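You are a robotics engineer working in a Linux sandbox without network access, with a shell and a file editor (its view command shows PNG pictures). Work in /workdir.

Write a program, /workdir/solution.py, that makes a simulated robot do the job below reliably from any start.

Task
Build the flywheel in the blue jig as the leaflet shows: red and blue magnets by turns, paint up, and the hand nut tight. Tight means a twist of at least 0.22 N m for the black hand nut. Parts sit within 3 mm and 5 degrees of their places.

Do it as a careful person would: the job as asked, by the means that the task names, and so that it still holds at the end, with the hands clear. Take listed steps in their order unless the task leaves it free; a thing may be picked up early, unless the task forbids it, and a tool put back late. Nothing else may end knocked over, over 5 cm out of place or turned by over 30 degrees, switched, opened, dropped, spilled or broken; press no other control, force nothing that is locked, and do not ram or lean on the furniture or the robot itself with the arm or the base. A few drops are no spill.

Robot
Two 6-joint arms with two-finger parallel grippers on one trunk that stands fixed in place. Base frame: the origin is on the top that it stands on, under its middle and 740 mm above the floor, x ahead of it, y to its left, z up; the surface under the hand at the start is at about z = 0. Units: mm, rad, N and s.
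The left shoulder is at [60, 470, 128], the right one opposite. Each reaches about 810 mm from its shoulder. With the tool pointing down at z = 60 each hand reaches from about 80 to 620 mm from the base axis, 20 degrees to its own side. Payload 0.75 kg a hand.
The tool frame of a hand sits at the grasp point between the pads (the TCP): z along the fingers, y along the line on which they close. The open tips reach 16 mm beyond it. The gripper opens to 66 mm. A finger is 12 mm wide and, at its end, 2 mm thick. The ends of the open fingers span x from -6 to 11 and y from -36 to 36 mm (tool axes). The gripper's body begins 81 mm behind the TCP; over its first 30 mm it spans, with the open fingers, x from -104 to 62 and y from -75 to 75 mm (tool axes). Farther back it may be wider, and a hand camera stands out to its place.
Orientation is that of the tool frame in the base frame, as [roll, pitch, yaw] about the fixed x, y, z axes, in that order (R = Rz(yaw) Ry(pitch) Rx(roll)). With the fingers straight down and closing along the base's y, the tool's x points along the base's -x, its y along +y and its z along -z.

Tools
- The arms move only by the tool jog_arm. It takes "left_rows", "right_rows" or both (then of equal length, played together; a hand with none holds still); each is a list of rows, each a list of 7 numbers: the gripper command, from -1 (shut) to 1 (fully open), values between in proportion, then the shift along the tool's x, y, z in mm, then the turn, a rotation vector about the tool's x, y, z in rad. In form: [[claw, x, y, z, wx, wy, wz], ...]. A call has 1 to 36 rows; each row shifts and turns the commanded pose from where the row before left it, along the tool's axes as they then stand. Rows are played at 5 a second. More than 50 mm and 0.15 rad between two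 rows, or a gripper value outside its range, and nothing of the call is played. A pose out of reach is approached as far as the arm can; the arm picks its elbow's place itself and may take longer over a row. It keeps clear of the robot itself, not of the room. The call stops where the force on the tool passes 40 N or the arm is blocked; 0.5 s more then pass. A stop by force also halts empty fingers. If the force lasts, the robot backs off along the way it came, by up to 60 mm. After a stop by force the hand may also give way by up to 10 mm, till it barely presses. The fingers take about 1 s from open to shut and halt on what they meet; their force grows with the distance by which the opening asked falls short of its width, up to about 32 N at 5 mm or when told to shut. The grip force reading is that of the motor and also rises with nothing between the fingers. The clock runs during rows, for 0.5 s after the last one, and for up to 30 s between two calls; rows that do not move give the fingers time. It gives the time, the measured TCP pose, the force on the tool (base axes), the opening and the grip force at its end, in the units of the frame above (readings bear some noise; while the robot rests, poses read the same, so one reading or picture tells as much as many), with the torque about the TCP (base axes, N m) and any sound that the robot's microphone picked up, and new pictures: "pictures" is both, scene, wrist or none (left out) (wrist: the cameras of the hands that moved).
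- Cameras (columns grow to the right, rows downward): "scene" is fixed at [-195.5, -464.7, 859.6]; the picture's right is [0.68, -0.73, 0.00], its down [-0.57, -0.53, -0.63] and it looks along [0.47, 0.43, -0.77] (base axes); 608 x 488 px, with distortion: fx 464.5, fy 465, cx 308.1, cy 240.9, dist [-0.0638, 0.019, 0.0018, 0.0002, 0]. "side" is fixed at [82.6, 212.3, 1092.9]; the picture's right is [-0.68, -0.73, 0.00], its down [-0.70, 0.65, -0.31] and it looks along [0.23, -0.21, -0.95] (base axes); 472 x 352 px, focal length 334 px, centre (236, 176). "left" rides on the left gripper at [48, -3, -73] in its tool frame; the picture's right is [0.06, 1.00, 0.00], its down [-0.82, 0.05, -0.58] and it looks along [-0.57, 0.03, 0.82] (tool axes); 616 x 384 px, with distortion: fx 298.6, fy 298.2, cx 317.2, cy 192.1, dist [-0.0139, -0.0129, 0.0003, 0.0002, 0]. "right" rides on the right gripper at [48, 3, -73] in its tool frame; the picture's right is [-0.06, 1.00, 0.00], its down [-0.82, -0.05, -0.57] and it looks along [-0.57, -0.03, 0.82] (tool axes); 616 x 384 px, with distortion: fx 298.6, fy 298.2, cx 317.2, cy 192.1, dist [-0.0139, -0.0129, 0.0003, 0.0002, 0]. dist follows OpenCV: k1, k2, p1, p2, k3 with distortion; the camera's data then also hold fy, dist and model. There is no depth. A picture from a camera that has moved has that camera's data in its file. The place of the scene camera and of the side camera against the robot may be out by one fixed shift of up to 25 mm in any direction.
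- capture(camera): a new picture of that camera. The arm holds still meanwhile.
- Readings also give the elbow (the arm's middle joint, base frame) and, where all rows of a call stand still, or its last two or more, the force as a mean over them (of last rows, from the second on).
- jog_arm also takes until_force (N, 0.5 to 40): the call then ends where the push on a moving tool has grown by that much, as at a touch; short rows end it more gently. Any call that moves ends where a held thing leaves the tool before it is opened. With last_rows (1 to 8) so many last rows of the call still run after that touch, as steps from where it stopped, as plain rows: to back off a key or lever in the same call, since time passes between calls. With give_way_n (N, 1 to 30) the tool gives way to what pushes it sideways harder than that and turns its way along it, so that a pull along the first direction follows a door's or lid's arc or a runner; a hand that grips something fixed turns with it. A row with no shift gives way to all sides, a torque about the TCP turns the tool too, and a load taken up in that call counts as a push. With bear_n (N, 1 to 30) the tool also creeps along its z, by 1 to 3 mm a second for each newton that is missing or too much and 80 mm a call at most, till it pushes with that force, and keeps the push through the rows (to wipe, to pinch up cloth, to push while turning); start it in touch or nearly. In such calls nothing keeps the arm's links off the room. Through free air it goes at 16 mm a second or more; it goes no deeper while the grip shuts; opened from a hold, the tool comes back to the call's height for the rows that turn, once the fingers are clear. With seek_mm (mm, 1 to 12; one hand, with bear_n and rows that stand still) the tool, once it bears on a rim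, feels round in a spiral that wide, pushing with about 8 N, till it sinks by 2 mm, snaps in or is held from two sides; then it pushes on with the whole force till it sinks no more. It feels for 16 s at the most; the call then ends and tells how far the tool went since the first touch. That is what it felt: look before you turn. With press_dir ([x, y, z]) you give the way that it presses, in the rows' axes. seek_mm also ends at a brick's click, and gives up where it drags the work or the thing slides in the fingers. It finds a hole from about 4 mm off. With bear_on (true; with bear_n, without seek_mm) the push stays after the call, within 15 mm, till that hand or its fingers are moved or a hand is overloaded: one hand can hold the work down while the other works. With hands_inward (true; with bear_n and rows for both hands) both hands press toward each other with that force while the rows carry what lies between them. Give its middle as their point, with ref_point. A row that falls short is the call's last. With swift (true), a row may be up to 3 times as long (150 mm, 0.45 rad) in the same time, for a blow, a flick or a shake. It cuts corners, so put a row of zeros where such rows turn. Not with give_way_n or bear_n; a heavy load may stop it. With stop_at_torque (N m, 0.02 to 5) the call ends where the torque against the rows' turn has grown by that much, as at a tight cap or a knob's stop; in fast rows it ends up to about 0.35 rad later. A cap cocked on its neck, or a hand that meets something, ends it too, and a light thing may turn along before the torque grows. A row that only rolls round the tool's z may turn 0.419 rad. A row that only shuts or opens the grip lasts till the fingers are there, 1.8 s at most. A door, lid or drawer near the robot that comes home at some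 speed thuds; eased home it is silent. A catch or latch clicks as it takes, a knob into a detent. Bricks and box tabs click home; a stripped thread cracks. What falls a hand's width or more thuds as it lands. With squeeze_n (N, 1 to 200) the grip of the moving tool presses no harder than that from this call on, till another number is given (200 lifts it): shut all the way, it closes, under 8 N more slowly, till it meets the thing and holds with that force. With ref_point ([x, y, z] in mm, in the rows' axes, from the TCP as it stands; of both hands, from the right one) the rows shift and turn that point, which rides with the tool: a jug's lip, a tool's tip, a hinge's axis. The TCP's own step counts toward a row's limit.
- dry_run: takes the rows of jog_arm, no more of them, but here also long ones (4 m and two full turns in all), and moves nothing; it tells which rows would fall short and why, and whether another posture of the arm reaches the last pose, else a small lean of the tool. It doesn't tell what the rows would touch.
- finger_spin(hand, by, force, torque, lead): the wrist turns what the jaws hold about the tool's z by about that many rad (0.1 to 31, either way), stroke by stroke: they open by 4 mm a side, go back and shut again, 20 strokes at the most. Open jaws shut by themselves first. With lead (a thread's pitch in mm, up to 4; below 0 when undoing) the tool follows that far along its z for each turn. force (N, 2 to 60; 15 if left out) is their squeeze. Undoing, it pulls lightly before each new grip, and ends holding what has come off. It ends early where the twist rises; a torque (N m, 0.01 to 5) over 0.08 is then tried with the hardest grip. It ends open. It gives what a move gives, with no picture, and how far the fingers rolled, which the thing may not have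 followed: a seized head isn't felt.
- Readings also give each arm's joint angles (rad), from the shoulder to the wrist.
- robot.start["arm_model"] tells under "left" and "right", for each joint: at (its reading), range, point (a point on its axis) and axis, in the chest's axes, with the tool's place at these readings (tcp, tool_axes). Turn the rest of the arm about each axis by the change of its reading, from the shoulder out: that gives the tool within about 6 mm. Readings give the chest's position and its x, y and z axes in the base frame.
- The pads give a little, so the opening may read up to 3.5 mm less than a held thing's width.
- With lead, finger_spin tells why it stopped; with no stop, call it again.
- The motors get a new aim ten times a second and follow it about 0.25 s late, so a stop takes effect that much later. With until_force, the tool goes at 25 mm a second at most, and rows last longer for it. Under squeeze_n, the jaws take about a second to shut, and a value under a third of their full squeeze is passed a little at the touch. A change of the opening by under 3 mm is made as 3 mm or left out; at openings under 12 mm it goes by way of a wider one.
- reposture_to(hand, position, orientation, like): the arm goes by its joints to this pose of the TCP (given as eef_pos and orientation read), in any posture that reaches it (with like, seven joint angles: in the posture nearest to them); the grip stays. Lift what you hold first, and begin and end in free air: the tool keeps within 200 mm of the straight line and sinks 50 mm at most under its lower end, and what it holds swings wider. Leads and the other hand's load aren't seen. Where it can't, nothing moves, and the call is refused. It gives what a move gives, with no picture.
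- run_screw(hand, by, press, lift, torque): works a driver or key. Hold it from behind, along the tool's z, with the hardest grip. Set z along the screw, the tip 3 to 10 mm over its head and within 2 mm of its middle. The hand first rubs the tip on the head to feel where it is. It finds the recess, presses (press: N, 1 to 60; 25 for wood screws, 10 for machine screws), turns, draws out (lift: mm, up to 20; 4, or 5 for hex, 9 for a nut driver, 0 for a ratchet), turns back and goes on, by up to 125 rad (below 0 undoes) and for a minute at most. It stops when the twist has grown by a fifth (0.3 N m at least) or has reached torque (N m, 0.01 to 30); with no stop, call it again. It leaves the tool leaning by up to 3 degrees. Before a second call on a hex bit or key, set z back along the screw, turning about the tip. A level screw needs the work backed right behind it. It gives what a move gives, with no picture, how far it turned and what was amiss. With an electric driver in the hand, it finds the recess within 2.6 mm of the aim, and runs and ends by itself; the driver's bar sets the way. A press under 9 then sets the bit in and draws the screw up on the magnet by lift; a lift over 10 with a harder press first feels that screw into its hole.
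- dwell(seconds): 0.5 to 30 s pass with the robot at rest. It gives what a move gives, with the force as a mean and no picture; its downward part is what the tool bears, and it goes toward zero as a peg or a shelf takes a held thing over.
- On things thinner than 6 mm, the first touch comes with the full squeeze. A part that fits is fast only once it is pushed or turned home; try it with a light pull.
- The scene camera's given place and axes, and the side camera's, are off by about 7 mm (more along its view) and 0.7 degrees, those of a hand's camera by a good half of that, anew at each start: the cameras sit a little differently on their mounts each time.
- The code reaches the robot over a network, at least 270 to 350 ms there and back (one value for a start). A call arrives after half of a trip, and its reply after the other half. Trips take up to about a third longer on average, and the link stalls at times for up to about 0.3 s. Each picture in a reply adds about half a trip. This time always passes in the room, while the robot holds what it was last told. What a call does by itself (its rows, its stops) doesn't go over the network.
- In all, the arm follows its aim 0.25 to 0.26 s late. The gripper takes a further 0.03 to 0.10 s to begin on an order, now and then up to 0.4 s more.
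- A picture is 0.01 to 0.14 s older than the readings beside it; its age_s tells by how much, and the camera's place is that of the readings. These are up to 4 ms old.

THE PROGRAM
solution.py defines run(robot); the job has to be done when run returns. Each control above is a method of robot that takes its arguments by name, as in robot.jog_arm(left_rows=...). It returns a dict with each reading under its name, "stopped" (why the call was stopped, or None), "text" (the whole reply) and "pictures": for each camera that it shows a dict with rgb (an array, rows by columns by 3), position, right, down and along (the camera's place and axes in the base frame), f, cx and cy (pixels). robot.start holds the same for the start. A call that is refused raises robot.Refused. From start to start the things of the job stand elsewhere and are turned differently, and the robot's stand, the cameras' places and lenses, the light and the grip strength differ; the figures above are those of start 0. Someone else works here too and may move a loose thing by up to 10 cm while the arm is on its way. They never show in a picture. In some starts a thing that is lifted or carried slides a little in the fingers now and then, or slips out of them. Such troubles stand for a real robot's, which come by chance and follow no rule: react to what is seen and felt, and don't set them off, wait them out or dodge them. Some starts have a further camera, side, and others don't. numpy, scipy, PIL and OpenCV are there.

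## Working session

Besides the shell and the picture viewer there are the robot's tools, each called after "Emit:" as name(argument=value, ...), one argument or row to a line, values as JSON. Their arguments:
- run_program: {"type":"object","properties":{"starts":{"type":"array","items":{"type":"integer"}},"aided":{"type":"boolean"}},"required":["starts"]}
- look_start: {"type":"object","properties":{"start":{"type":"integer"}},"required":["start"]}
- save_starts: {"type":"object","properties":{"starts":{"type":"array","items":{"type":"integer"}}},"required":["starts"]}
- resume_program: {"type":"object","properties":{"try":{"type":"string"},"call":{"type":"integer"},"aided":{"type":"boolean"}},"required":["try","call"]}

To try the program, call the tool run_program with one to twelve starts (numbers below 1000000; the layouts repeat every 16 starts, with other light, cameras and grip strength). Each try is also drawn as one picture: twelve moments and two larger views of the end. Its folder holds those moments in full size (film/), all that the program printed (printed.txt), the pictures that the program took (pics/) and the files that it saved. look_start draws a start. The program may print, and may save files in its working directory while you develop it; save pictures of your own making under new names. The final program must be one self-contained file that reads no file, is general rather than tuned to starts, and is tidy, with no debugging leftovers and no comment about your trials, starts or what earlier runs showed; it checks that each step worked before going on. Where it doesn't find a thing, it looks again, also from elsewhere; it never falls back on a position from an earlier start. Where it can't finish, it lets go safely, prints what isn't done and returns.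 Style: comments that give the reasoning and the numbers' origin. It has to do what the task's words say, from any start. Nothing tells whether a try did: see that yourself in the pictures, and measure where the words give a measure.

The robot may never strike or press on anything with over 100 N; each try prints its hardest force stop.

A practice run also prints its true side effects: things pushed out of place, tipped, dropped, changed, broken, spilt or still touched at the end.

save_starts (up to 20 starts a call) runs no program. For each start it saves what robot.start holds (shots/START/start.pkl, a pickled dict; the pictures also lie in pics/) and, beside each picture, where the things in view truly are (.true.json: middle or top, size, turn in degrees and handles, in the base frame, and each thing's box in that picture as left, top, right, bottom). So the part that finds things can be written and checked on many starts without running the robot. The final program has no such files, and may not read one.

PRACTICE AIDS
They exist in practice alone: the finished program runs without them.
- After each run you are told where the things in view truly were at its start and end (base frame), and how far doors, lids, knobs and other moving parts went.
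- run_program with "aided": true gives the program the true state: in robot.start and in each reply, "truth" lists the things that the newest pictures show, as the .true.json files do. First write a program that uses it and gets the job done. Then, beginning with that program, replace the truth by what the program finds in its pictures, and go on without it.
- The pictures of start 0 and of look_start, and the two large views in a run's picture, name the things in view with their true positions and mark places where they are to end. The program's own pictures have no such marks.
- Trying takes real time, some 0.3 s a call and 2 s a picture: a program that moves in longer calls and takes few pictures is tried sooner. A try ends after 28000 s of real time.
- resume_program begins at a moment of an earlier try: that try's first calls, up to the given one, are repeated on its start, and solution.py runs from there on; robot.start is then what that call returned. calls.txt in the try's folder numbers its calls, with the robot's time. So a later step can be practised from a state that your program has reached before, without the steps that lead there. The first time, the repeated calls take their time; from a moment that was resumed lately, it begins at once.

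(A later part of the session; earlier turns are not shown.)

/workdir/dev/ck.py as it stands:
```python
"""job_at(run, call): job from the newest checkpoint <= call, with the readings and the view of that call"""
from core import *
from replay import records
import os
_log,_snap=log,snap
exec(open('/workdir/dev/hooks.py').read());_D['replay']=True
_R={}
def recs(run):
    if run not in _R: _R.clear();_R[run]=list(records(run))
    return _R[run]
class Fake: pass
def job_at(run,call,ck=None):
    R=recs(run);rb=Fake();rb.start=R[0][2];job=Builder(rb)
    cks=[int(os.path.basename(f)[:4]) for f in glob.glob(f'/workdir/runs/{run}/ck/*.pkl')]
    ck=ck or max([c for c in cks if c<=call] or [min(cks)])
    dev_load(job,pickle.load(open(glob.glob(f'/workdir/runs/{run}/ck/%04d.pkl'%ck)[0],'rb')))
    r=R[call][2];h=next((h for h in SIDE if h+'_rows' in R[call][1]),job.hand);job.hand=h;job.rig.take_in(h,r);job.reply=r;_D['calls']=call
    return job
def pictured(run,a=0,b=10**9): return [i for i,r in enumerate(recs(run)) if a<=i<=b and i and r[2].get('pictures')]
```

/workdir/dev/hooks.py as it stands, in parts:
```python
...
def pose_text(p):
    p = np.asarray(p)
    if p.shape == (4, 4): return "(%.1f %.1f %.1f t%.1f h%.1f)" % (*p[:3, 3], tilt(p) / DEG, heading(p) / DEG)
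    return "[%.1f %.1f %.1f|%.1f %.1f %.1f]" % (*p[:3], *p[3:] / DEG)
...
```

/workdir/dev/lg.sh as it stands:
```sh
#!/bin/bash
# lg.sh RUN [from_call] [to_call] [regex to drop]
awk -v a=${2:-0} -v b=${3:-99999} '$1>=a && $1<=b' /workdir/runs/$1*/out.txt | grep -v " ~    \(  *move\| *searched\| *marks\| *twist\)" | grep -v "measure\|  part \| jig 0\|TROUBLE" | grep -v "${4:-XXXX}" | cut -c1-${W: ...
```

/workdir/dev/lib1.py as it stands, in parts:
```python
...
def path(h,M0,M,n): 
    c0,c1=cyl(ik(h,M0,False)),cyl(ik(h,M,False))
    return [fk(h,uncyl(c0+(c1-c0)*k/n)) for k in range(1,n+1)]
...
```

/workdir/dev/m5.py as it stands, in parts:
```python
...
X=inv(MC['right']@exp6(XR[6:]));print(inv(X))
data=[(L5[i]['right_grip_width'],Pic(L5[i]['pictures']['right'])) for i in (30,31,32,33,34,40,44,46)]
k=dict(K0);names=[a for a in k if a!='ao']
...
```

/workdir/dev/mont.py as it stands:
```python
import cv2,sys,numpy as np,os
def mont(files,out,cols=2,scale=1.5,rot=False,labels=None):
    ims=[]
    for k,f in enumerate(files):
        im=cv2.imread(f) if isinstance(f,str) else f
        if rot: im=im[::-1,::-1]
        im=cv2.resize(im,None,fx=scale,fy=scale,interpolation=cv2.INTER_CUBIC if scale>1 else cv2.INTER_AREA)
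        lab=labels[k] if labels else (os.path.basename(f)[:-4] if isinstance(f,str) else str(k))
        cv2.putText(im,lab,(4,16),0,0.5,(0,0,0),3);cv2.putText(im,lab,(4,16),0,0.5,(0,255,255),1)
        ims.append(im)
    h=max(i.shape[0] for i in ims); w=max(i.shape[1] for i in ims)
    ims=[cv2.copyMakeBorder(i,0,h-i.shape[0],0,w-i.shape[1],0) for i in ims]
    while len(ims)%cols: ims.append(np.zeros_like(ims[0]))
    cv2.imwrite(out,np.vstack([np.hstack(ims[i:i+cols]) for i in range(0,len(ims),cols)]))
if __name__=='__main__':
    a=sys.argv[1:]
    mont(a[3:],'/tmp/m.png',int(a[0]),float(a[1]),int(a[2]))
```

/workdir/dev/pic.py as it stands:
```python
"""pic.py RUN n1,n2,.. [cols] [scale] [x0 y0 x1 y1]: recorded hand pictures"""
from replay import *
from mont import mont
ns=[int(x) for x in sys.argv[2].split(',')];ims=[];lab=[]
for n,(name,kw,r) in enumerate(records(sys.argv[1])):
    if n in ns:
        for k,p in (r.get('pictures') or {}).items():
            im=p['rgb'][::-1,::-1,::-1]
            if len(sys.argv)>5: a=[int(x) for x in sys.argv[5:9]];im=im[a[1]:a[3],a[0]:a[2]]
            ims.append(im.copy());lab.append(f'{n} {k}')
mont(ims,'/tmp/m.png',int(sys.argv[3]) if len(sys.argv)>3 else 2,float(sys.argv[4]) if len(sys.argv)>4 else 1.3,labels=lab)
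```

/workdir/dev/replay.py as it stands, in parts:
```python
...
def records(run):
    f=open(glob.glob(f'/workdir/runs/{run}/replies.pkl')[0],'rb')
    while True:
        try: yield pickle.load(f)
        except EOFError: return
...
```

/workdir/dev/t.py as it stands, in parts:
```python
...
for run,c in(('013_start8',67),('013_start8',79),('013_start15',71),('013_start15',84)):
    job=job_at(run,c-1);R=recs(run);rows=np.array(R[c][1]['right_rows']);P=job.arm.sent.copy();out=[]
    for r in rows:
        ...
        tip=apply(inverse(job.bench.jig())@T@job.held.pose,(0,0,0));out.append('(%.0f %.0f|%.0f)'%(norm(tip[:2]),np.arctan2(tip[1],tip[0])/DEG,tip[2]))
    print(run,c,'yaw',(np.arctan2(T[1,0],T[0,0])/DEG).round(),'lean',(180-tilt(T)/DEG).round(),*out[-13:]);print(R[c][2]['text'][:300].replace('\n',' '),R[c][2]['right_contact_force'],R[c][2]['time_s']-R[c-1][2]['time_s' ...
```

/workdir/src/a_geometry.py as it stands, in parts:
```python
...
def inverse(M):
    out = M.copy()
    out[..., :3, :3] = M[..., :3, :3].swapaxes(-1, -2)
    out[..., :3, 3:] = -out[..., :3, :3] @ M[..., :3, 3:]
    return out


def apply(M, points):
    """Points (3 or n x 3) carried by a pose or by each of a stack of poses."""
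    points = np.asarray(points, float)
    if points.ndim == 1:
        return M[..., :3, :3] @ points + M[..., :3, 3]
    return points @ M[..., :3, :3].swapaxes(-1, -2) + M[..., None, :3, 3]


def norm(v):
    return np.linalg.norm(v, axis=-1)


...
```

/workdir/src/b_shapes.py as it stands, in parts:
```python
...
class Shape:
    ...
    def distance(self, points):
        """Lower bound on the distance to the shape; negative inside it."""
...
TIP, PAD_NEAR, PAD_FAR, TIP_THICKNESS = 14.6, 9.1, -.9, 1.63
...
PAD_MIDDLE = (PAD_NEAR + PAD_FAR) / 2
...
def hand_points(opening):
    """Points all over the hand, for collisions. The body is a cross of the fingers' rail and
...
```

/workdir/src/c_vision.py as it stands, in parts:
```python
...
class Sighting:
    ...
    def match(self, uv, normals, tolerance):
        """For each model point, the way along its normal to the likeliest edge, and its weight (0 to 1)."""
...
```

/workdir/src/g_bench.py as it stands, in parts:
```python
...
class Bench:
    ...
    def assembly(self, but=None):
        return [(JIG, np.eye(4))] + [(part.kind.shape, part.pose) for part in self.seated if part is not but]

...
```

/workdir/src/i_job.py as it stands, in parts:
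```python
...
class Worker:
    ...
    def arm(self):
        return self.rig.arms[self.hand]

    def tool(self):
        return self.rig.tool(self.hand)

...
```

View /tmp/m.png

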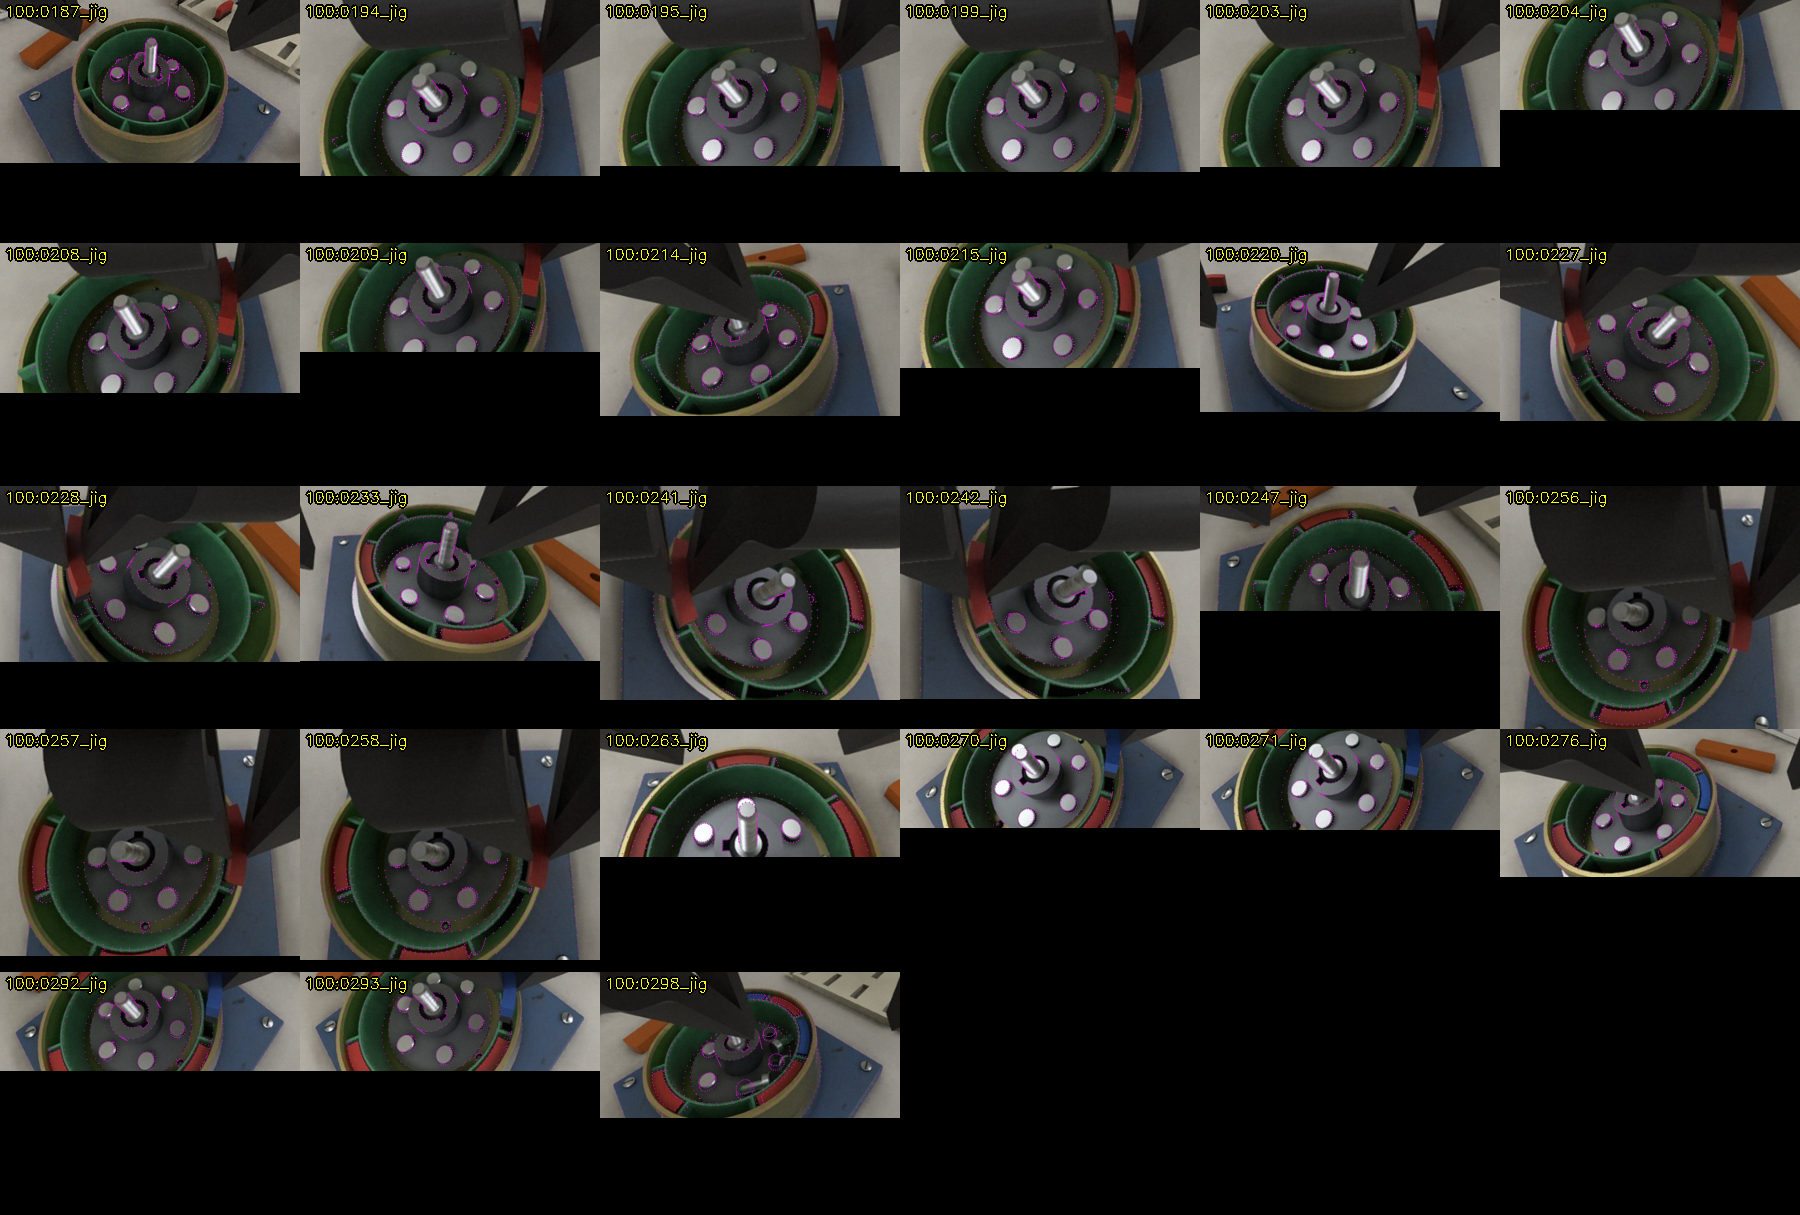

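```bash
cd /workdir/dev; export OMP_NUM_THREADS=1; python3 pic.py 018_start100 293,294,295,298 2 1.4; python3 - <<'E'
from replay import *
for n,(name,kw,r) in enumerate(records('018_start100')):
    if 293<=n<=298:
        print(n,name,len(kw.get('right_rows',[])),r['stopped'],r['right_contact_force'],r['right_grip_width'],r['right_gripper_force'],r['right_eef_pos'])
        print('    ',r['text'][-400:].replace('\n',' | ') if n in (296,) else '')
E
grep -n "^29[3-8] " ../runs/018_start100/out.txt | cut -c1-200 | grep -v truth
```

```text
293 jog_arm 4 None [0.8, 0.8, 3.6] 5.0 32.4 [293.4, -30.4, 102.4]
     
294 jog_arm 6 None [0.9, 1.2, 4.1] 5.0 31.5 [292.7, -30.3, 90.3]
     
295 jog_arm 5 None [-1.6, -3.2, 2.1] 5.0 32.1 [292.6, -30.4, 79.1]
     
296 jog_arm 1 None [2.7, 4.5, 0.1] 10.8 0.1 [295.0, -29.9, 79.5]
     .7, 4.5, 0.1] | right_mean force: [2.69, 4.89, 0.68] | right_moment: [0.12, -0.11, -0.01] | right_grip_width: 10.8 | right_gripper_force: 0.1 | right_joint angles: [1.093, 0.571, 0.0, 1.23, -0.03, 1.367, 1.873] | right_elbow: [158.1, -281.8, 348.1] | right joints allow a turn about the tool's z of: [1.047, -4.887] | chest position: [-0.0, 0.1, 128.1] | chest axes: [[1.0, 0.0, 0.0], [0.0, 1.0, 0.0], [0.0, 0.0, 1.0]]
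297 jog_arm 5 None [1.8, 1.4, -4.4] 10.8 0.0 [294.6, -30.9, 112.2]
     
298 jog_arm 11 None [1.1, 1.9, 4.2] 66.0 0.0 [264.1, -13.0, 114.9]
     
1047:293 966 ~     move 4 miss [0.2 1.8 1.4|0.4 0.1 -0.3] dq [-0.5  1.6 -7.7  4.4  1.1  3.1] way [ 1.  1.  1. -1. -1. -1.] w 5.0
1048:293 966    feel 0.79 1.00 [-0.1 0.1 0.2|-1.3 -0.4 0.1] 
1049:293 966    jig 0.64 0.46 [-0.4 -0.1 -0.1|-0.1 0.1 -0.1]
1050:293 966    guide 0.75 0.31 [-0.1 0.4 0.5|0.0 -0.0 1.7]
1051:293 966    over [0.9 2.1 35.8|0.9 -1.3 -0.3]
1053:294 968 ~     move 6 miss [-0.4 1.7 -0.4|0.3 -0.3 0.2] dq [ 3.4 -0.3  1.6 -2.9 -8.4  0.2] way [-1.  1.  1.  1. -1. -1.] w 5.0
1054:294 968 ~     searched 0.68 24 vs 0.71 25 [0.0 0.1 -0.2|0.0 -0.3 -0.5]
1055:294 968    feel 0.71 1.00 [0.0 -0.0 -0.1|0.6 -0.1 -0.3] 
1056:294 968    depth 23.9 [-0.9 -1.4 23.8|0.2 -0.1 0.5]
1058:295 971 ~     move 5 miss [0.6 0.7 -1.1|0.2 -0.0 0.1] dq [-0.8  2.   0.2  0.7 -5.1 -2.7] way [-1.  1.  1.  1. -1.  1.] w 5.0
1059:295 971    sink to 13.5
1060:295 971 ~     searched 0.73 20 vs 0.72 20 [0.1 -0.1 -0.3|0.6 -0.0 0.0]
1061:295 971    feel 0.72 1.00 [0.0 -0.1 -0.2|0.4 -0.1 -0.1] 
1062:295 971    depth 12.7 [-0.8 -0.1 12.6|-0.0 -0.2 0.2]
1074:297 975 ~     move 5 miss [-0.5 -1.0 -1.2|0.0 0.0 0.1] dq [-0.2 -3.7 10.3  0.5 -6.6 -1.1] way [ 0. -1. -1.  0.  1.  0.] w 10.8
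1075:298 978 ~     move 11 miss [-0.0 0.2 -0.4|0.3 0.1 -0.1] dq [-1.  -2.4  4.6  3.4 -5.9  2.4] way [ 1.   1.   1.  -0.5 -1.   1. ] w 66.0
1076:298 978    jig 0.45 0.71 [-0.5 -0.3 -0.4|0.1 -0.0 0.1]
1077:298 978    check seated 0.46 = 0.63 0.73, 1.00 [1.0 -0.1 -0.2|-0.1 -0.0 -0.3] proud 0.38 = 0.57 0.66 [1.6 -0.5 3.1|-0.9 -0.7 3.0]
1078:298 978 PART blue magnet 0.68 (355.8 -205.2 5.0 t0.0 h0.0) ('right', 2.0)
```

View /tmp/m.png

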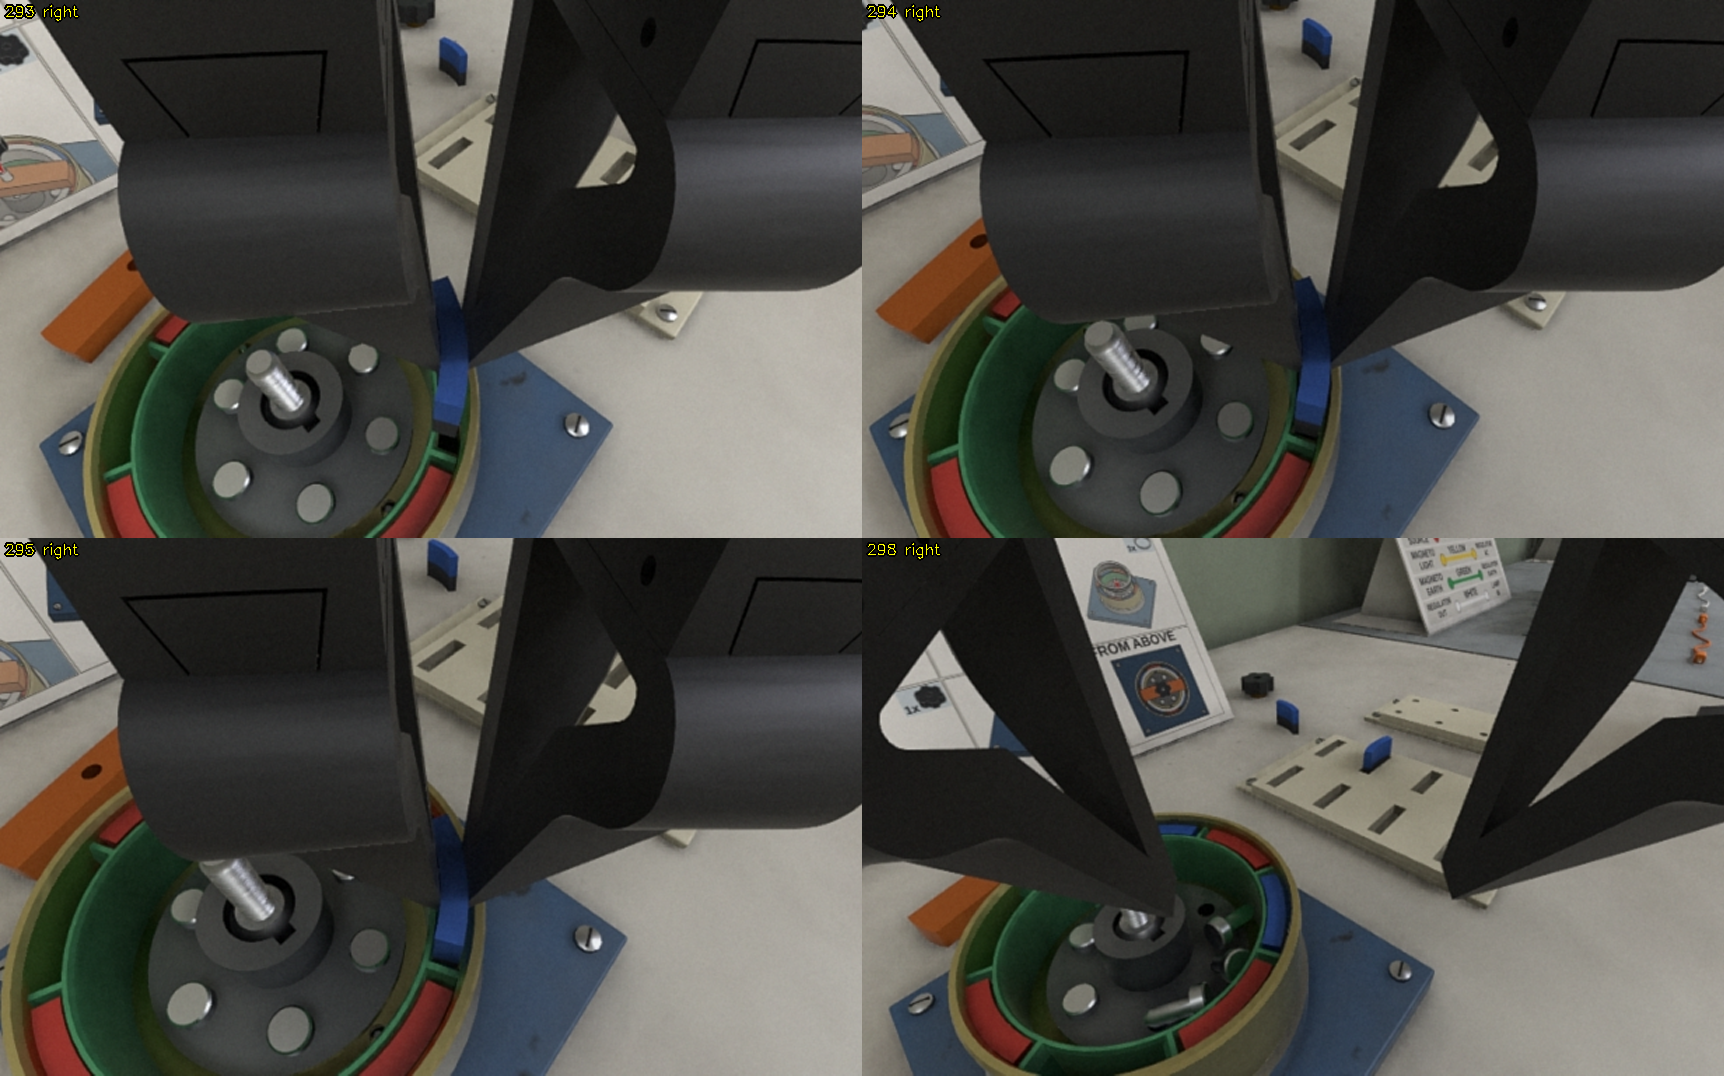

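```bash
cd /workdir/dev; export OMP_NUM_THREADS=1; for s in 96 97 99 101 102 103 110; do echo "== $s"; grep "PART\|trouble\|TAKE\|SEARCH\|pressed to" ../runs/018_start$s/out.txt | awk '{k=$3" "$4" "$5" "$6; if($3=="PART")k=$3" "$4; if($3=="pressed")k="press"; if($3=="SEARCH")k="S"; if(k!=p){printf "%s:%s; ",$1,k}; p=k}' | sed 's/trouble: the //g; s/PART //g' | cut -c1-1500; echo; done
```

```text
== 96
30:cup; 42:hub; 55:rivet; 125:S; 132:rivet; 135:rivet can't; 136:rivet; 138:rivet can't; 139:rivet; 141:rivet can't; 142:rivet; 142:S; 148:rivet; 151:rivet can't; 152:rivet; 154:rivet can't; 155:rivet; 157:rivet can't; 158:rivet; 158:S; 162:rivet; 168:arm stopped:; 170:rivet; 172:rivet can't; 173:rivet; 175:rivet can't; 176:rivet; 178:rivet can't; 179:rivet; 179:S; 190:rivet; 192:rivet can't; 193:rivet; 195:S; 201:rivet; 203:S; 211:rivet; 213:S; 219:rivet; 232:cage; 286:cage won't; 293:cage; 355:cage won't; 362:cage; 411:cage won't; 

== 97
33:cup; 46:hub; 58:arm stopped:; 63:rivet; 118:rivet has; 119:rivet; 120:S; 124:rivet; 126:rivet can't; 127:rivet; 143:rivet can't; 144:rivet; 146:rivet can't; 147:rivet; 147:S; 153:rivet; 155:rivet can't; 156:rivet; 158:S; 165:rivet; 204:cage; 258:cage won't; 265:cage; 294:press; 302:TAKE OUT cage ; 302:cage; 335:press; 343:TAKE OUT cage ; 343:cage; 376:press; 385:TAKE OUT cage ; 385:cage; 416:press; 423:TAKE OUT cage ; 423:cage; 478:cage won't; 

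== 99
33:cup; 45:hub; 57:rivet; 136:rivet can't; 137:rivet; 139:rivet can't; 140:rivet; 147:fingers didn't; 148:rivet; 148:S; 154:rivet; 157:rivet can't; 158:rivet; 161:rivet can't; 162:rivet; 164:S; 168:rivet; 171:S; 178:arm stopped:; 184:rivet; 186:S; 192:rivet; 195:S; 199:rivet; 204:fingers didn't; 205:rivet; 212:fingers didn't; 213:rivet; 226:S; 230:rivet; 243:rivet can't; 244:rivet; 246:rivet can't; 247:rivet; 249:rivet can't; 250:rivet; 250:S; 257:rivet; 259:rivet can't; 260:rivet; 262:rivet can't; 263:rivet; 265:rivet can't; 266:rivet; 266:S; 275:rivet; 277:S; 292:rivet; 294:rivet can't; 295:rivet; 297:rivet can't; 298:rivet; 300:S; 307:rivet; 309:rivet can't; 310:rivet; 312:S; 326:rivet; 328:S; 333:rivet; 335:rivet can't; 

== 101
32:cup; 45:hub; 59:rivet; 136:S; 145:rivet; 147:S; 151:rivet; 154:rivet can't; 155:rivet; 162:arm stopped:; 

== 102
31:cup; 44:hub; 58:rivet; 140:cage; 164:red; 204:red magnet; 205:red; 207:red magnet; 208:red; 210:red magnet; 211:red; 211:S; 227:trouble: a move was; 254:red; 257:red magnet; 258:red; 265:fingers didn't; 267:red; 269:red magnet; 270:red; 270:S; 280:red; 285:fingers didn't; 287:red; 292:fingers didn't; 294:red; 299:fingers didn't; 301:red; 301:S; 313:red; 318:fingers didn't; 320:red; 326:fingers didn't; 328:red; 333:fingers didn't; 335:red; 335:S; 

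== 103
29:cup; 42:hub; 55:rivet; 71:press; 78:TAKE OUT rivet ; 78:S; 85:rivet; 92:arm stopped:; 

== 110
30:cup; 44:hub; 57:rivet; 136:rivet can't; 137:rivet; 139:rivet can't; 140:rivet; 142:rivet can't; 143:rivet; 143:S; 163:rivet; 165:rivet can't; 166:rivet; 168:rivet can't; 169:rivet; 171:rivet can't; 172:rivet; 172:S; 176:rivet; 178:rivet can't; 179:rivet; 181:S; 188:rivet; 190:rivet can't; 191:rivet; 193:S; 206:rivet; 208:rivet can't; 209:rivet; 211:rivet can't; 212:rivet; 214:rivet can't; 215:rivet; 215:S; 222:rivet; 223:rivet can't; 224:rivet; 226:rivet can't; 227:rivet; 229:rivet can't; 230:rivet; 230:S; 234:rivet; 236:S; 242:rivet; 244:S; 251:rivet; 277:cage; 289:red; 353:blue; 
```

```bash
cd /workdir; W=140 dev/lg.sh 018_start96 104 135 " fit \| jig \|marks\|  at \|feel\|guide"; echo; awk '$1>=135 && $1<=232' runs/018_start96/out.txt | grep "truth\|PART\|found" | cut -c1-120
```

```text
104 374 ~       truth steel rivet [299.0, -3.0, 56.0] yaw 66.0 tilt 1
104 374    over [1.6 0.4 24.8|-0.4 -0.0 -0.2]
105 376 ~       truth steel rivet [296.0, -3.0, 43.0] yaw 67.0 tilt 0
105 376    depth 11.1 [-1.4 -0.4 11.1|0.0 -0.0 -0.0]
106 378 ~       truth flywheel hub [321.0, 10.0, 46.0] yaw -91.0 tilt 0
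106 378 ~       truth steel rivet [321.0, -17.0, 33.0] yaw 81.0 tilt 0
106 378 ~       truth steel rivet [298.0, -4.0, 35.0] yaw 68.0 tilt 1
106 378 ~       truth steel rivet [344.0, 23.0, 33.0] yaw -8.0 tilt 0
106 378    sink to 4.0
106 378    depth 2.7 [0.2 -0.3 2.7|-0.1 -0.2 -0.2]
107 380 ~       truth steel rivet [297.0, -3.0, 33.0] yaw 72.0 tilt 0
109 385    check seated 0.46 = 0.73 0.63, 1.00 [0.1 -0.2 -0.1|0.0 0.0 -0.6] proud 0.44 = 0.72 0.62 [-1.6 -1.2 2.1|0.1 -0.1 -0.6]
109 385 PART rivet 0.58 (504.0 -373.3 -0.0 t0.0 h0.0) ('right', 1.0)
111 396    plan cost 1.1 lean 0 opening 21 goal 0
114 404 ~       truth steel rivet [503.0, -370.0, 11.0] yaw -135.0 tilt 1
114 404    grip 9.4 of 11.0
115 406 ~       truth steel rivet [501.0, -370.0, 37.0] yaw -135.0 tilt 1
115 406    deliver ('cost 1.3', '(-23.4 13.5 22.0 t0.0 h150.0)')
116 415 ~       truth steel rivet [295.0, -33.0, 91.0] yaw 7.0 tilt 0
117 418 ~       truth steel rivet [296.0, 23.0, 65.0] yaw 15.0 tilt 0
117 418    over [-0.7 -0.8 33.1|-0.4 -0.0 0.2]
118 420 ~       truth steel rivet [297.0, 23.0, 55.0] yaw 15.0 tilt 0
118 420    over [0.5 -0.8 23.1|-0.3 -0.4 -0.0]
119 422 ~       truth steel rivet [297.0, 24.0, 46.0] yaw 15.0 tilt 0
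119 422    depth 14.5 [-0.8 0.3 14.2|2.4 2.6 -0.1]
120 424 ~       truth steel rivet [297.0, 24.0, 37.0] yaw 15.0 tilt 0
120 424    sink to 4.0
120 424    depth 5.0 [0.4 -0.4 4.9|-0.2 -0.4 -0.2]
121 426 ~       truth steel rivet [325.0, -13.0, 43.0] yaw 114.0 tilt 77
121 426 ~       truth steel rivet [297.0, 24.0, 33.0] yaw 25.0 tilt 0
121 426 ~       truth steel rivet [292.0, -25.0, 45.0] yaw 127.0 tilt 180
123 433    check seated 0.76 = 0.88 0.86, 1.00 [0.2 0.3 0.1|0.0 0.0 -0.5] proud 0.77 = 0.88 0.88 [0.6 -1.0 2.3|1.7 0.4 -0.5]
123 433 PART rivet 0.54 (406.5 -133.7 -0.0 t0.0 h0.0) ('right', 1.8)
125 447 SEARCH rivet [ 406.43 -133.66   11.  ] 120
127 452   found rivet 0.62 (400.0 73.1 16.3 t80.0 h-168.0)
130 470   found rivet 0.68 (295.4 -27.9 56.0 t180.0 h0.0)
132 483 PART rivet 1.23 (297.4 -33.4 29.8 t0.6 h-0.0) ('right', 1.2)
135 500 trouble: the rivet can't be reached

136 503 PART rivet 0.20 (303.7 -26.2 30.6 t18.1 h-2.6) None
139 525 PART rivet 0.20 (295.6 -27.9 55.5 t179.7 h-72.7) None
142 562 PART rivet 0.20 (295.4 -27.5 55.4 t179.5 h-4.4) None
144 583   found rivet 0.63 (405.1 -53.7 2.3 t80.0 h-96.0)
147 601   found rivet 0.67 (323.9 6.0 77.0 t180.0 h0.0)
148 607 PART rivet 1.51 (322.9 7.1 33.2 t0.2 h0.0) None
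152 634 PART rivet 0.20 (324.7 0.6 33.3 t0.2 h-0.0) None
155 655 PART rivet 0.20 (325.8 5.9 76.2 t179.5 h-87.9) None
158 684 PART rivet 0.20 (325.9 6.3 76.6 t179.7 h25.9) None
160 700   found rivet 0.57 (314.3 -44.3 32.3 t80.0 h168.0)
162 712 PART rivet 1.58 (298.8 -31.0 53.2 t179.6 h108.5) None
169 752 ~       truth steel rivet [309.0, -28.0, 38.0] yaw -120.0 tilt 80
169 752 ~       truth steel rivet [297.0, 23.0, 33.0] yaw 27.0 tilt 0
169 752 ~       truth steel rivet [290.0, -24.0, 45.0] yaw 121.0 tilt 180
169 752 ~       truth steel rivet [344.0, 24.0, 33.0] yaw -4.0 tilt 0
170 755 PART rivet 1.51 (297.7 -31.5 29.8 t0.7 h-0.0) ('right', 2.1)
173 783 PART rivet 0.20 (292.8 -24.9 51.7 t179.6 h66.2) None
176 824 PART rivet 0.20 (294.0 -26.4 55.4 t179.8 h-107.3) None
179 865 PART rivet 0.20 (292.6 -25.2 52.1 t179.3 h34.2) None
182 892   found rivet 0.57 (357.3 -8.1 32.3 t80.0 h-24.0)
185 912   found rivet 0.50 (252.0 -60.9 14.0 t0.0 h0.0)
188 926   found rivet 0.56 (245.2 -140.1 -0.0 t0.0 h0.0)
190 937 PART rivet 1.27 (238.0 -135.0 3.5 t81.0 h-9.0) None
193 952 PART rivet 0.20 (261.8 -149.7 2.4 t80.1 h137.4) None
199 978   found rivet 0.56 (312.5 -215.7 16.3 t80.0 h96.0)
201 988 PART rivet 1.21 (305.5 -218.2 15.5 t82.4 h94.3) None
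205 1002   found rivet 0.61 (294.5 20.6 32.3 t80.0 h-168.0)
209 1023   found rivet 0.57 (255.8 -212.2 7.3 t80.0 h-96.0)
211 1032 PART rivet 1.20 (254.1 -215.0 6.7 t78.3 h-90.6) None
215 1046   found rivet 0.68 (297.1 36.8 32.3 t80.0 h120.0)
218 1066   found rivet 0.56 (220.4 -389.0 -0.0 t0.0 h0.0)
219 1070 PART rivet 1.63 (218.5 -388.3 -0.4 t0.4 h0.0) ('right', 1.2)
224 1089 ~       truth steel rivet [217.0, -385.0, 11.0] yaw 83.0 tilt 1
225 1091 ~       truth steel rivet [215.0, -386.0, 38.0] yaw 83.0 tilt 1
226 1097 ~       truth steel rivet [347.0, -4.0, 69.0] yaw 8.0 tilt 1
227 1100 ~       truth steel rivet [343.0, -4.0, 53.0] yaw 9.0 tilt 1
228 1102 ~       truth steel rivet [344.0, -4.0, 46.0] yaw 11.0 tilt 1
229 1104 ~       truth steel rivet [344.0, -4.0, 39.0] yaw 10.0 tilt 1
230 1105 ~       truth steel rivet [344.0, -3.0, 33.0] yaw 10.0 tilt 0
232 1112 PART cage 0.64 (344.1 345.7 -0.0 t0.0 h28.1) ('left', 1.8)
```

```bash
cd /workdir/dev; export OMP_NUM_THREADS=1; cat > pops.py <<'E'
"""pops.py RUNGLOB: moments at which a rivet first shows tumbled in the cup"""
import sys,glob,re,os
from replay import *
for run in sorted(glob.glob('/workdir/runs/'+sys.argv[1])):
    if not os.path.exists(run+'/out.txt'): continue
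    jig=None;seen=[]
    for l in open(run+'/out.txt'):
        m=re.match(r'(\d+) (\d+) ~\s+truth (.*?) \[(.*?)\] yaw (\S+) tilt (\S+)',l)
        if not m: continue
        c=np.array(eval(m[4]));n=int(m[1])
        if m[3]=='flywheel hub' and c[2]==46: jig=c
        if m[3]=='steel rivet' and jig is not None and np.hypot(*(c-jig)[:2])<60 and c[2]<52 and (float(m[6])>15):
            if all(np.linalg.norm(c-s)>12 for s in seen): seen.append(c);print(os.path.basename(run),n,c-jig*(1,1,0),m[6])
E
python3 pops.py '01[4-8]*'; cat > rd.py <<'E'
"""rd.py RUN a b: readings"""
import sys
from replay import *
for n,(name,kw,r) in enumerate(records(sys.argv[1])):
    if int(sys.argv[2])<=n<=int(sys.argv[3]):
        h='right' if 'right_rows' in kw else 'left'
        print(n,'%.1f'%r['time_s'],h,len(kw.get(h+'_rows',[])),'F',r[h+'_contact_force'],'M',r[h+'_moment'],'w',r[h+'_grip_width'],r[h+'_gripper_force'],r[h+'_eef_pos'],r['stopped'] or '', r.get('sound') or '', 'PIC' if r.get('pictures') else '')
    if n>int(sys.argv[3]): break
E
python3 rd.py 018_start96 117 123; grep -n "RELEASE *=" ../src/*
```

```text
117 418.0 right 10 F [-0.2, -0.9, 2.0] M [-0.23, 0.11, -0.03] w 9.4 29.4 [294.7, 19.5, 90.0]   PIC
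118 420.0 right 4 F [0.6, 0.9, 4.0] M [-0.29, 0.06, 0.05] w 9.4 29.3 [295.9, 19.6, 80.1]   PIC
119 422.2 right 5 F [0.6, 2.2, 4.2] M [-0.35, 0.1, 0.05] w 9.4 29.3 [295.8, 20.9, 71.1]   PIC
120 424.2 right 4 F [-1.5, -1.1, 3.4] M [-0.33, 0.07, 0.01] w 9.4 29.0 [295.5, 20.5, 62.1]   PIC
121 425.9 right 1 F [-7.7, -14.0, -0.3] M [0.21, -0.24, 0.02] w 15.4 0.0 [297.2, 19.0, 60.8]   
122 428.2 right 7 F [0.4, 4.0, -4.7] M [0.23, -0.17, -0.03] w 15.4 0.1 [297.0, 18.3, 119.5]   
123 433.0 right 19 F [-7.7, -8.4, -1.9] M [0.12, -0.29, -0.07] w 66.0 0.0 [313.2, -21.7, 123.2]   PIC
../src/h_planner.py:7:RELEASE = 4.  # how far the fingers open to let go; less than 3 mm isn't carried outTraceback (most recent call last):
  File "/workdir/dev/pops.py", line 10, in <module>
    c=np.array(eval(m[4]));n=int(m[1])
      ^^
NameError: name 'np' is not defined
```

```bash
cd /workdir/dev; export OMP_NUM_THREADS=1; sed -i 's/^import sys,glob,re,os/import sys,glob,re,os,numpy as np/' pops.py; python3 pops.py '01[4-8]*'; sed -n 1,25p ../src/h_planner.py; grep -n "def finger_shape" -A32 ../src/b_shapes.py; grep -n "def hand_points" -B3 -A28 ../src/*.py | cut -d- -f3- | head -60
```

```text
014_start11 90 [ 3. 27. 42.] 17
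014_start12 77 [ 0. 26. 49.] 24
014_start12 97 [ -1. -30.  51.] 18
014_start12 109 [ -1. -44.  38.] 80
018_start100 296 [-16. -28.  43.] 78
018_start100 296 [-29. -14.  44.] 47
018_start100 296 [-28.   7.  43.] 77
018_start102 285 [21.  4. 43.] 85
018_start102 285 [-2. 22. 43.] 81
018_start102 285 [28. -9. 42.] 90
018_start102 285 [-16. -21.  43.] 80
018_start102 285 [-22.  21.  42.] 91
018_start102 292 [ 16. -28.  43.] 82
018_start102 292 [  2. -28.  43.] 80
018_start102 292 [-32. -17.  42.] 73
018_start102 318 [ -7. -37.  45.] 35
018_start102 319 [-11.  37.  40.] 61
018_start102 319 [-21.   6.  43.] 80
018_start102 326 [ 3. 38. 41.] 63
018_start103 66 [ 1. 29. 44.] 17
018_start110 388 [ 15. -26.  43.] 81
018_start96 121 [  4. -23.  43.] 77
018_start96 121 [-29. -35.  45.] 180
018_start96 169 [-12. -38.  38.] 80
018_start97 139 [-29. -31.  38.] 80
018_start97 322 [-18. -36.  39.] 90
018_start97 430 [ -7. -42.  38.] 80


# ---------------------------------------------------------------- planning

SLACK = .055  # the hand may lean 3 degrees more than meant, so what is far from the tips needs more room
LONGEST_REACH = 594.  # of the wrist from the shoulder, with the elbow still a little bent
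RELEASE = 4.  # how far the fingers open to let go; less than 3 mm isn't carried out
VIEW_RAY = np.array([-np.sin(22 * DEG), 0, np.cos(22 * DEG)])  # the middle of what the fingers leave free


def swept_points(opening, held=None):
    """Points of the hand and of what it holds, each with the room that it needs."""
    points = hand_points(opening)
    points = np.c_[points, SLACK * (TIP - points[:, 2])]
    return points if held is None else np.vstack([points, np.c_[held.corners(), np.zeros(len(held.corners()))][::2]])


def clearance(tools, points, obstacles, table=0., enough=20):
    """For each pose of the tool, how near these points of it come to the table or an obstacle."""
    world, slack = apply(tools, points[:, :3]), points[:, 3] + np.zeros((len(tools), 1))
    room, low, high = world[..., 2] - table, world.min((0, 1)), world.max((0, 1))
    for shape, pose in obstacles:
        middle, bound = apply(pose, shape.middle), shape.bound + enough
        if norm(np.clip(middle, low, high) - middle) < bound:
            near = world[..., 2] < apply(pose, shape.corners)[:, 2].max() + enough + slack if bound < 1e3 else room < 1e4
256:def finger_shape(opening):
257-    solids, edges, y = [], [], opening / 2 - .12
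258-    for s in (-1, 1):
259-        solids.append(([(0, 0, 1, TIP), (0, 0, -1, 66), (1, 0, NEAR_SLOPE, PAD_NEAR + NEAR_SLOPE * TIP),
260-                        (-1, 0, FAR_SLOPE, FAR_SLOPE * TIP - PAD_FAR), (0, -s, -INNER_SLOPE, -y - INNER_SLOPE * TIP),
261-                        (0, s, OUTER_SLOPE, y + TIP_THICKNESS + OUTER_SLOPE * TIP)], ANY_RADIUS))
262-        solids.append(block(-40, 27.5, *sorted((s * (y + 5), s * (y + 60))), -66, -36))  # the finger's root
263-        edges += [line(finger_point(opening, s, 0, 0, 0), finger_point(opening, s, 1, 0, 0), 1),
264-                  line(finger_point(opening, s, 0, 0, 0), finger_point(opening, s, 0, 0, 45), 2),
265-                  line(finger_point(opening, s, 1, 1, 0), finger_point(opening, s, 1, 1, 35), 2)]
266-    return Shape(solids, edges)
267-
268-
269-def finger_hulls(opening):
270-    """Corners of convex bodies round what the camera sees of the fingers: a blade and a root each."""
271-    for side in (-1, 1):
272-        yield finger_point(opening, side, *grid([0, 1], [0, 1], [0, 66]).T)
273-        yield np.vstack([grid([-30, 27.5], side * (opening / 2 + np.array([8, 60])), [-55, -36]),
274-                         [finger_point(opening, side, near, 1, 28) for near in (0, 1)]])
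275-
276-
277-def hand_points(opening):
278-    """Points all over the hand, for collisions. The body is a cross of the fingers' rail and
279-    the cameras' brackets, which spans what the robot's description says."""
280-    backs = [0, 2.5, 5, 8, 12, 16, 21, 27, 34, 42, 52, 66]
281-    blades = finger_point(opening, *grid([-1, 1], [0, .33, .67, 1], [0, 1], backs).T)
282-    roots = grid([-40, -18, 5, 27.5], np.outer([-1, 1], opening / 2 + np.array([6, 24, 42])).ravel(), [-36, -58])
283-    rail, brackets = grid([-24, 0, 24], range(-75, 76, 25), [-81, -115]), grid([-104, -78, -50, 45, 62], [-30, 0, 30], [-81, -115])
284-    housings = np.vstack([grid([-135, -80], [-25, 25], [-112, -150]), grid([35, 66], [-22, 22], [-62])])
285-    wrist = grid([-45, 0, 45], [-45, 0, 45], [-160, -200, -240])
286-    return np.vstack([blades, roots, rail, brackets, housings, wrist])
                         [finger_point(opening, side, near, 1, 28) for near in (0, 1)]])


../src/b_shapes.py:277:def hand_points(opening):
    """Points all over the hand, for collisions. The body is a cross of the fingers' rail and
    the cameras' brackets, which spans what the robot's description says."""
    backs = [0, 2.5, 5, 8, 12, 16, 21, 27, 34, 42, 52, 66]
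    blades = finger_point(opening, *grid([-1, 1], [0, .33, .67, 1], [0, 1], backs).T)
    roots = grid([-40, -18, 5, 27.5], np.outer([-1, 1], opening / 2 + np.array([6, 24, 42])).ravel(), [-36, -58])
    rail, brackets = grid([-24, 0, 24], range(-75, 76, 25), [-81, -115]), grid([-104, -78, -50, 45, 62], [-30, 0, 30], [-81, -115])
    housings = np.vstack([grid([-135, -80], [-25, 25], [-112, -150]), grid([35, 66], [-22, 22], [-62])])
    wrist = grid([-45, 0, 45], [-45, 0, 45], [-160, -200, -240])
    return np.vstack([blades, roots, rail, brackets, housings, wrist])
```

```bash
cd /workdir/dev; export OMP_NUM_THREADS=1; python3 pic.py 018_start96 119,120,123 2 1.4; python3 - <<'E'
from ck import *
for run,c in (('018_start96',120),('018_start96',121),('018_start100',295),('018_start100',296)):
    job=job_at(run,c);t=inverse(job.bench.jig())@job.tool()
    print(run,c,'tip',apply(t,(PAD_MIDDLE,0,TIP)),'x',t[:3,0],'y',t[:3,1],'z',t[:3,2],job.arm.opening)
    P=hand_points(job.arm.opening);W=apply(t,P)
    for shape,pose in job.bench.assembly():
        d=shape.distance(apply(inverse(pose),W));i=d.argmin()
        if d[i]<5: print('   ',pose_text(pose),'%.1f'%d[i],P[i],W[i])
E
```

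```text
018_start96 120 tip [-22.84  13.4   41.22] x [ 0.86 -0.5  -0.  ] y [-0.5  -0.86 -0.01] z [-0.    0.01 -1.  ] 9.4
    (0.1 -0.1 34.0 t0.0 h-0.6) 2.2 [ 9.1   6.21 14.6 ] [-21.64   5.52  41.16]
018_start96 121 tip [-21.21  11.82  39.84] x [ 0.86 -0.5  -0.01] y [-0.5  -0.86 -0.  ] z [-0.01  0.01 -1.  ] 15.4
    (0.1 -0.1 34.0 t0.0 h-0.6) 0.8 [ 9.1   9.21 14.6 ] [-21.52   1.34  39.77]
018_start100 295 tip [-34.08 -32.94  64.17] x [-0.71  0.7  -0.  ] y [ 0.7   0.71 -0.01] z [-0.01 -0.01 -1.  ] 5.0
    (0.2 -0.3 30.0 t0.0 h-0.3) 1.9 [ 9.1  -4.01 14.6 ] [-40.45 -32.26  64.2 ]
    (-0.1 0.1 34.0 t0.0 h0.9) 4.1 [ 9.1   4.01 14.6 ] [-34.8  -26.57  64.12]
018_start100 296 tip [-31.54 -32.36  64.6 ] x [-0.71  0.71 -0.  ] y [ 0.71  0.71 -0.  ] z [ 0. -0. -1.] 10.8
    (0.2 -0.3 30.0 t0.0 h-0.3) 1.3 [-0.9  -6.91 14.6 ] [-32.9  -40.78  64.61]
    (-0.1 0.1 34.0 t0.0 h0.9) 4.6 [ 9.1   6.91 14.6 ] [-30.17 -23.94  64.59]
```

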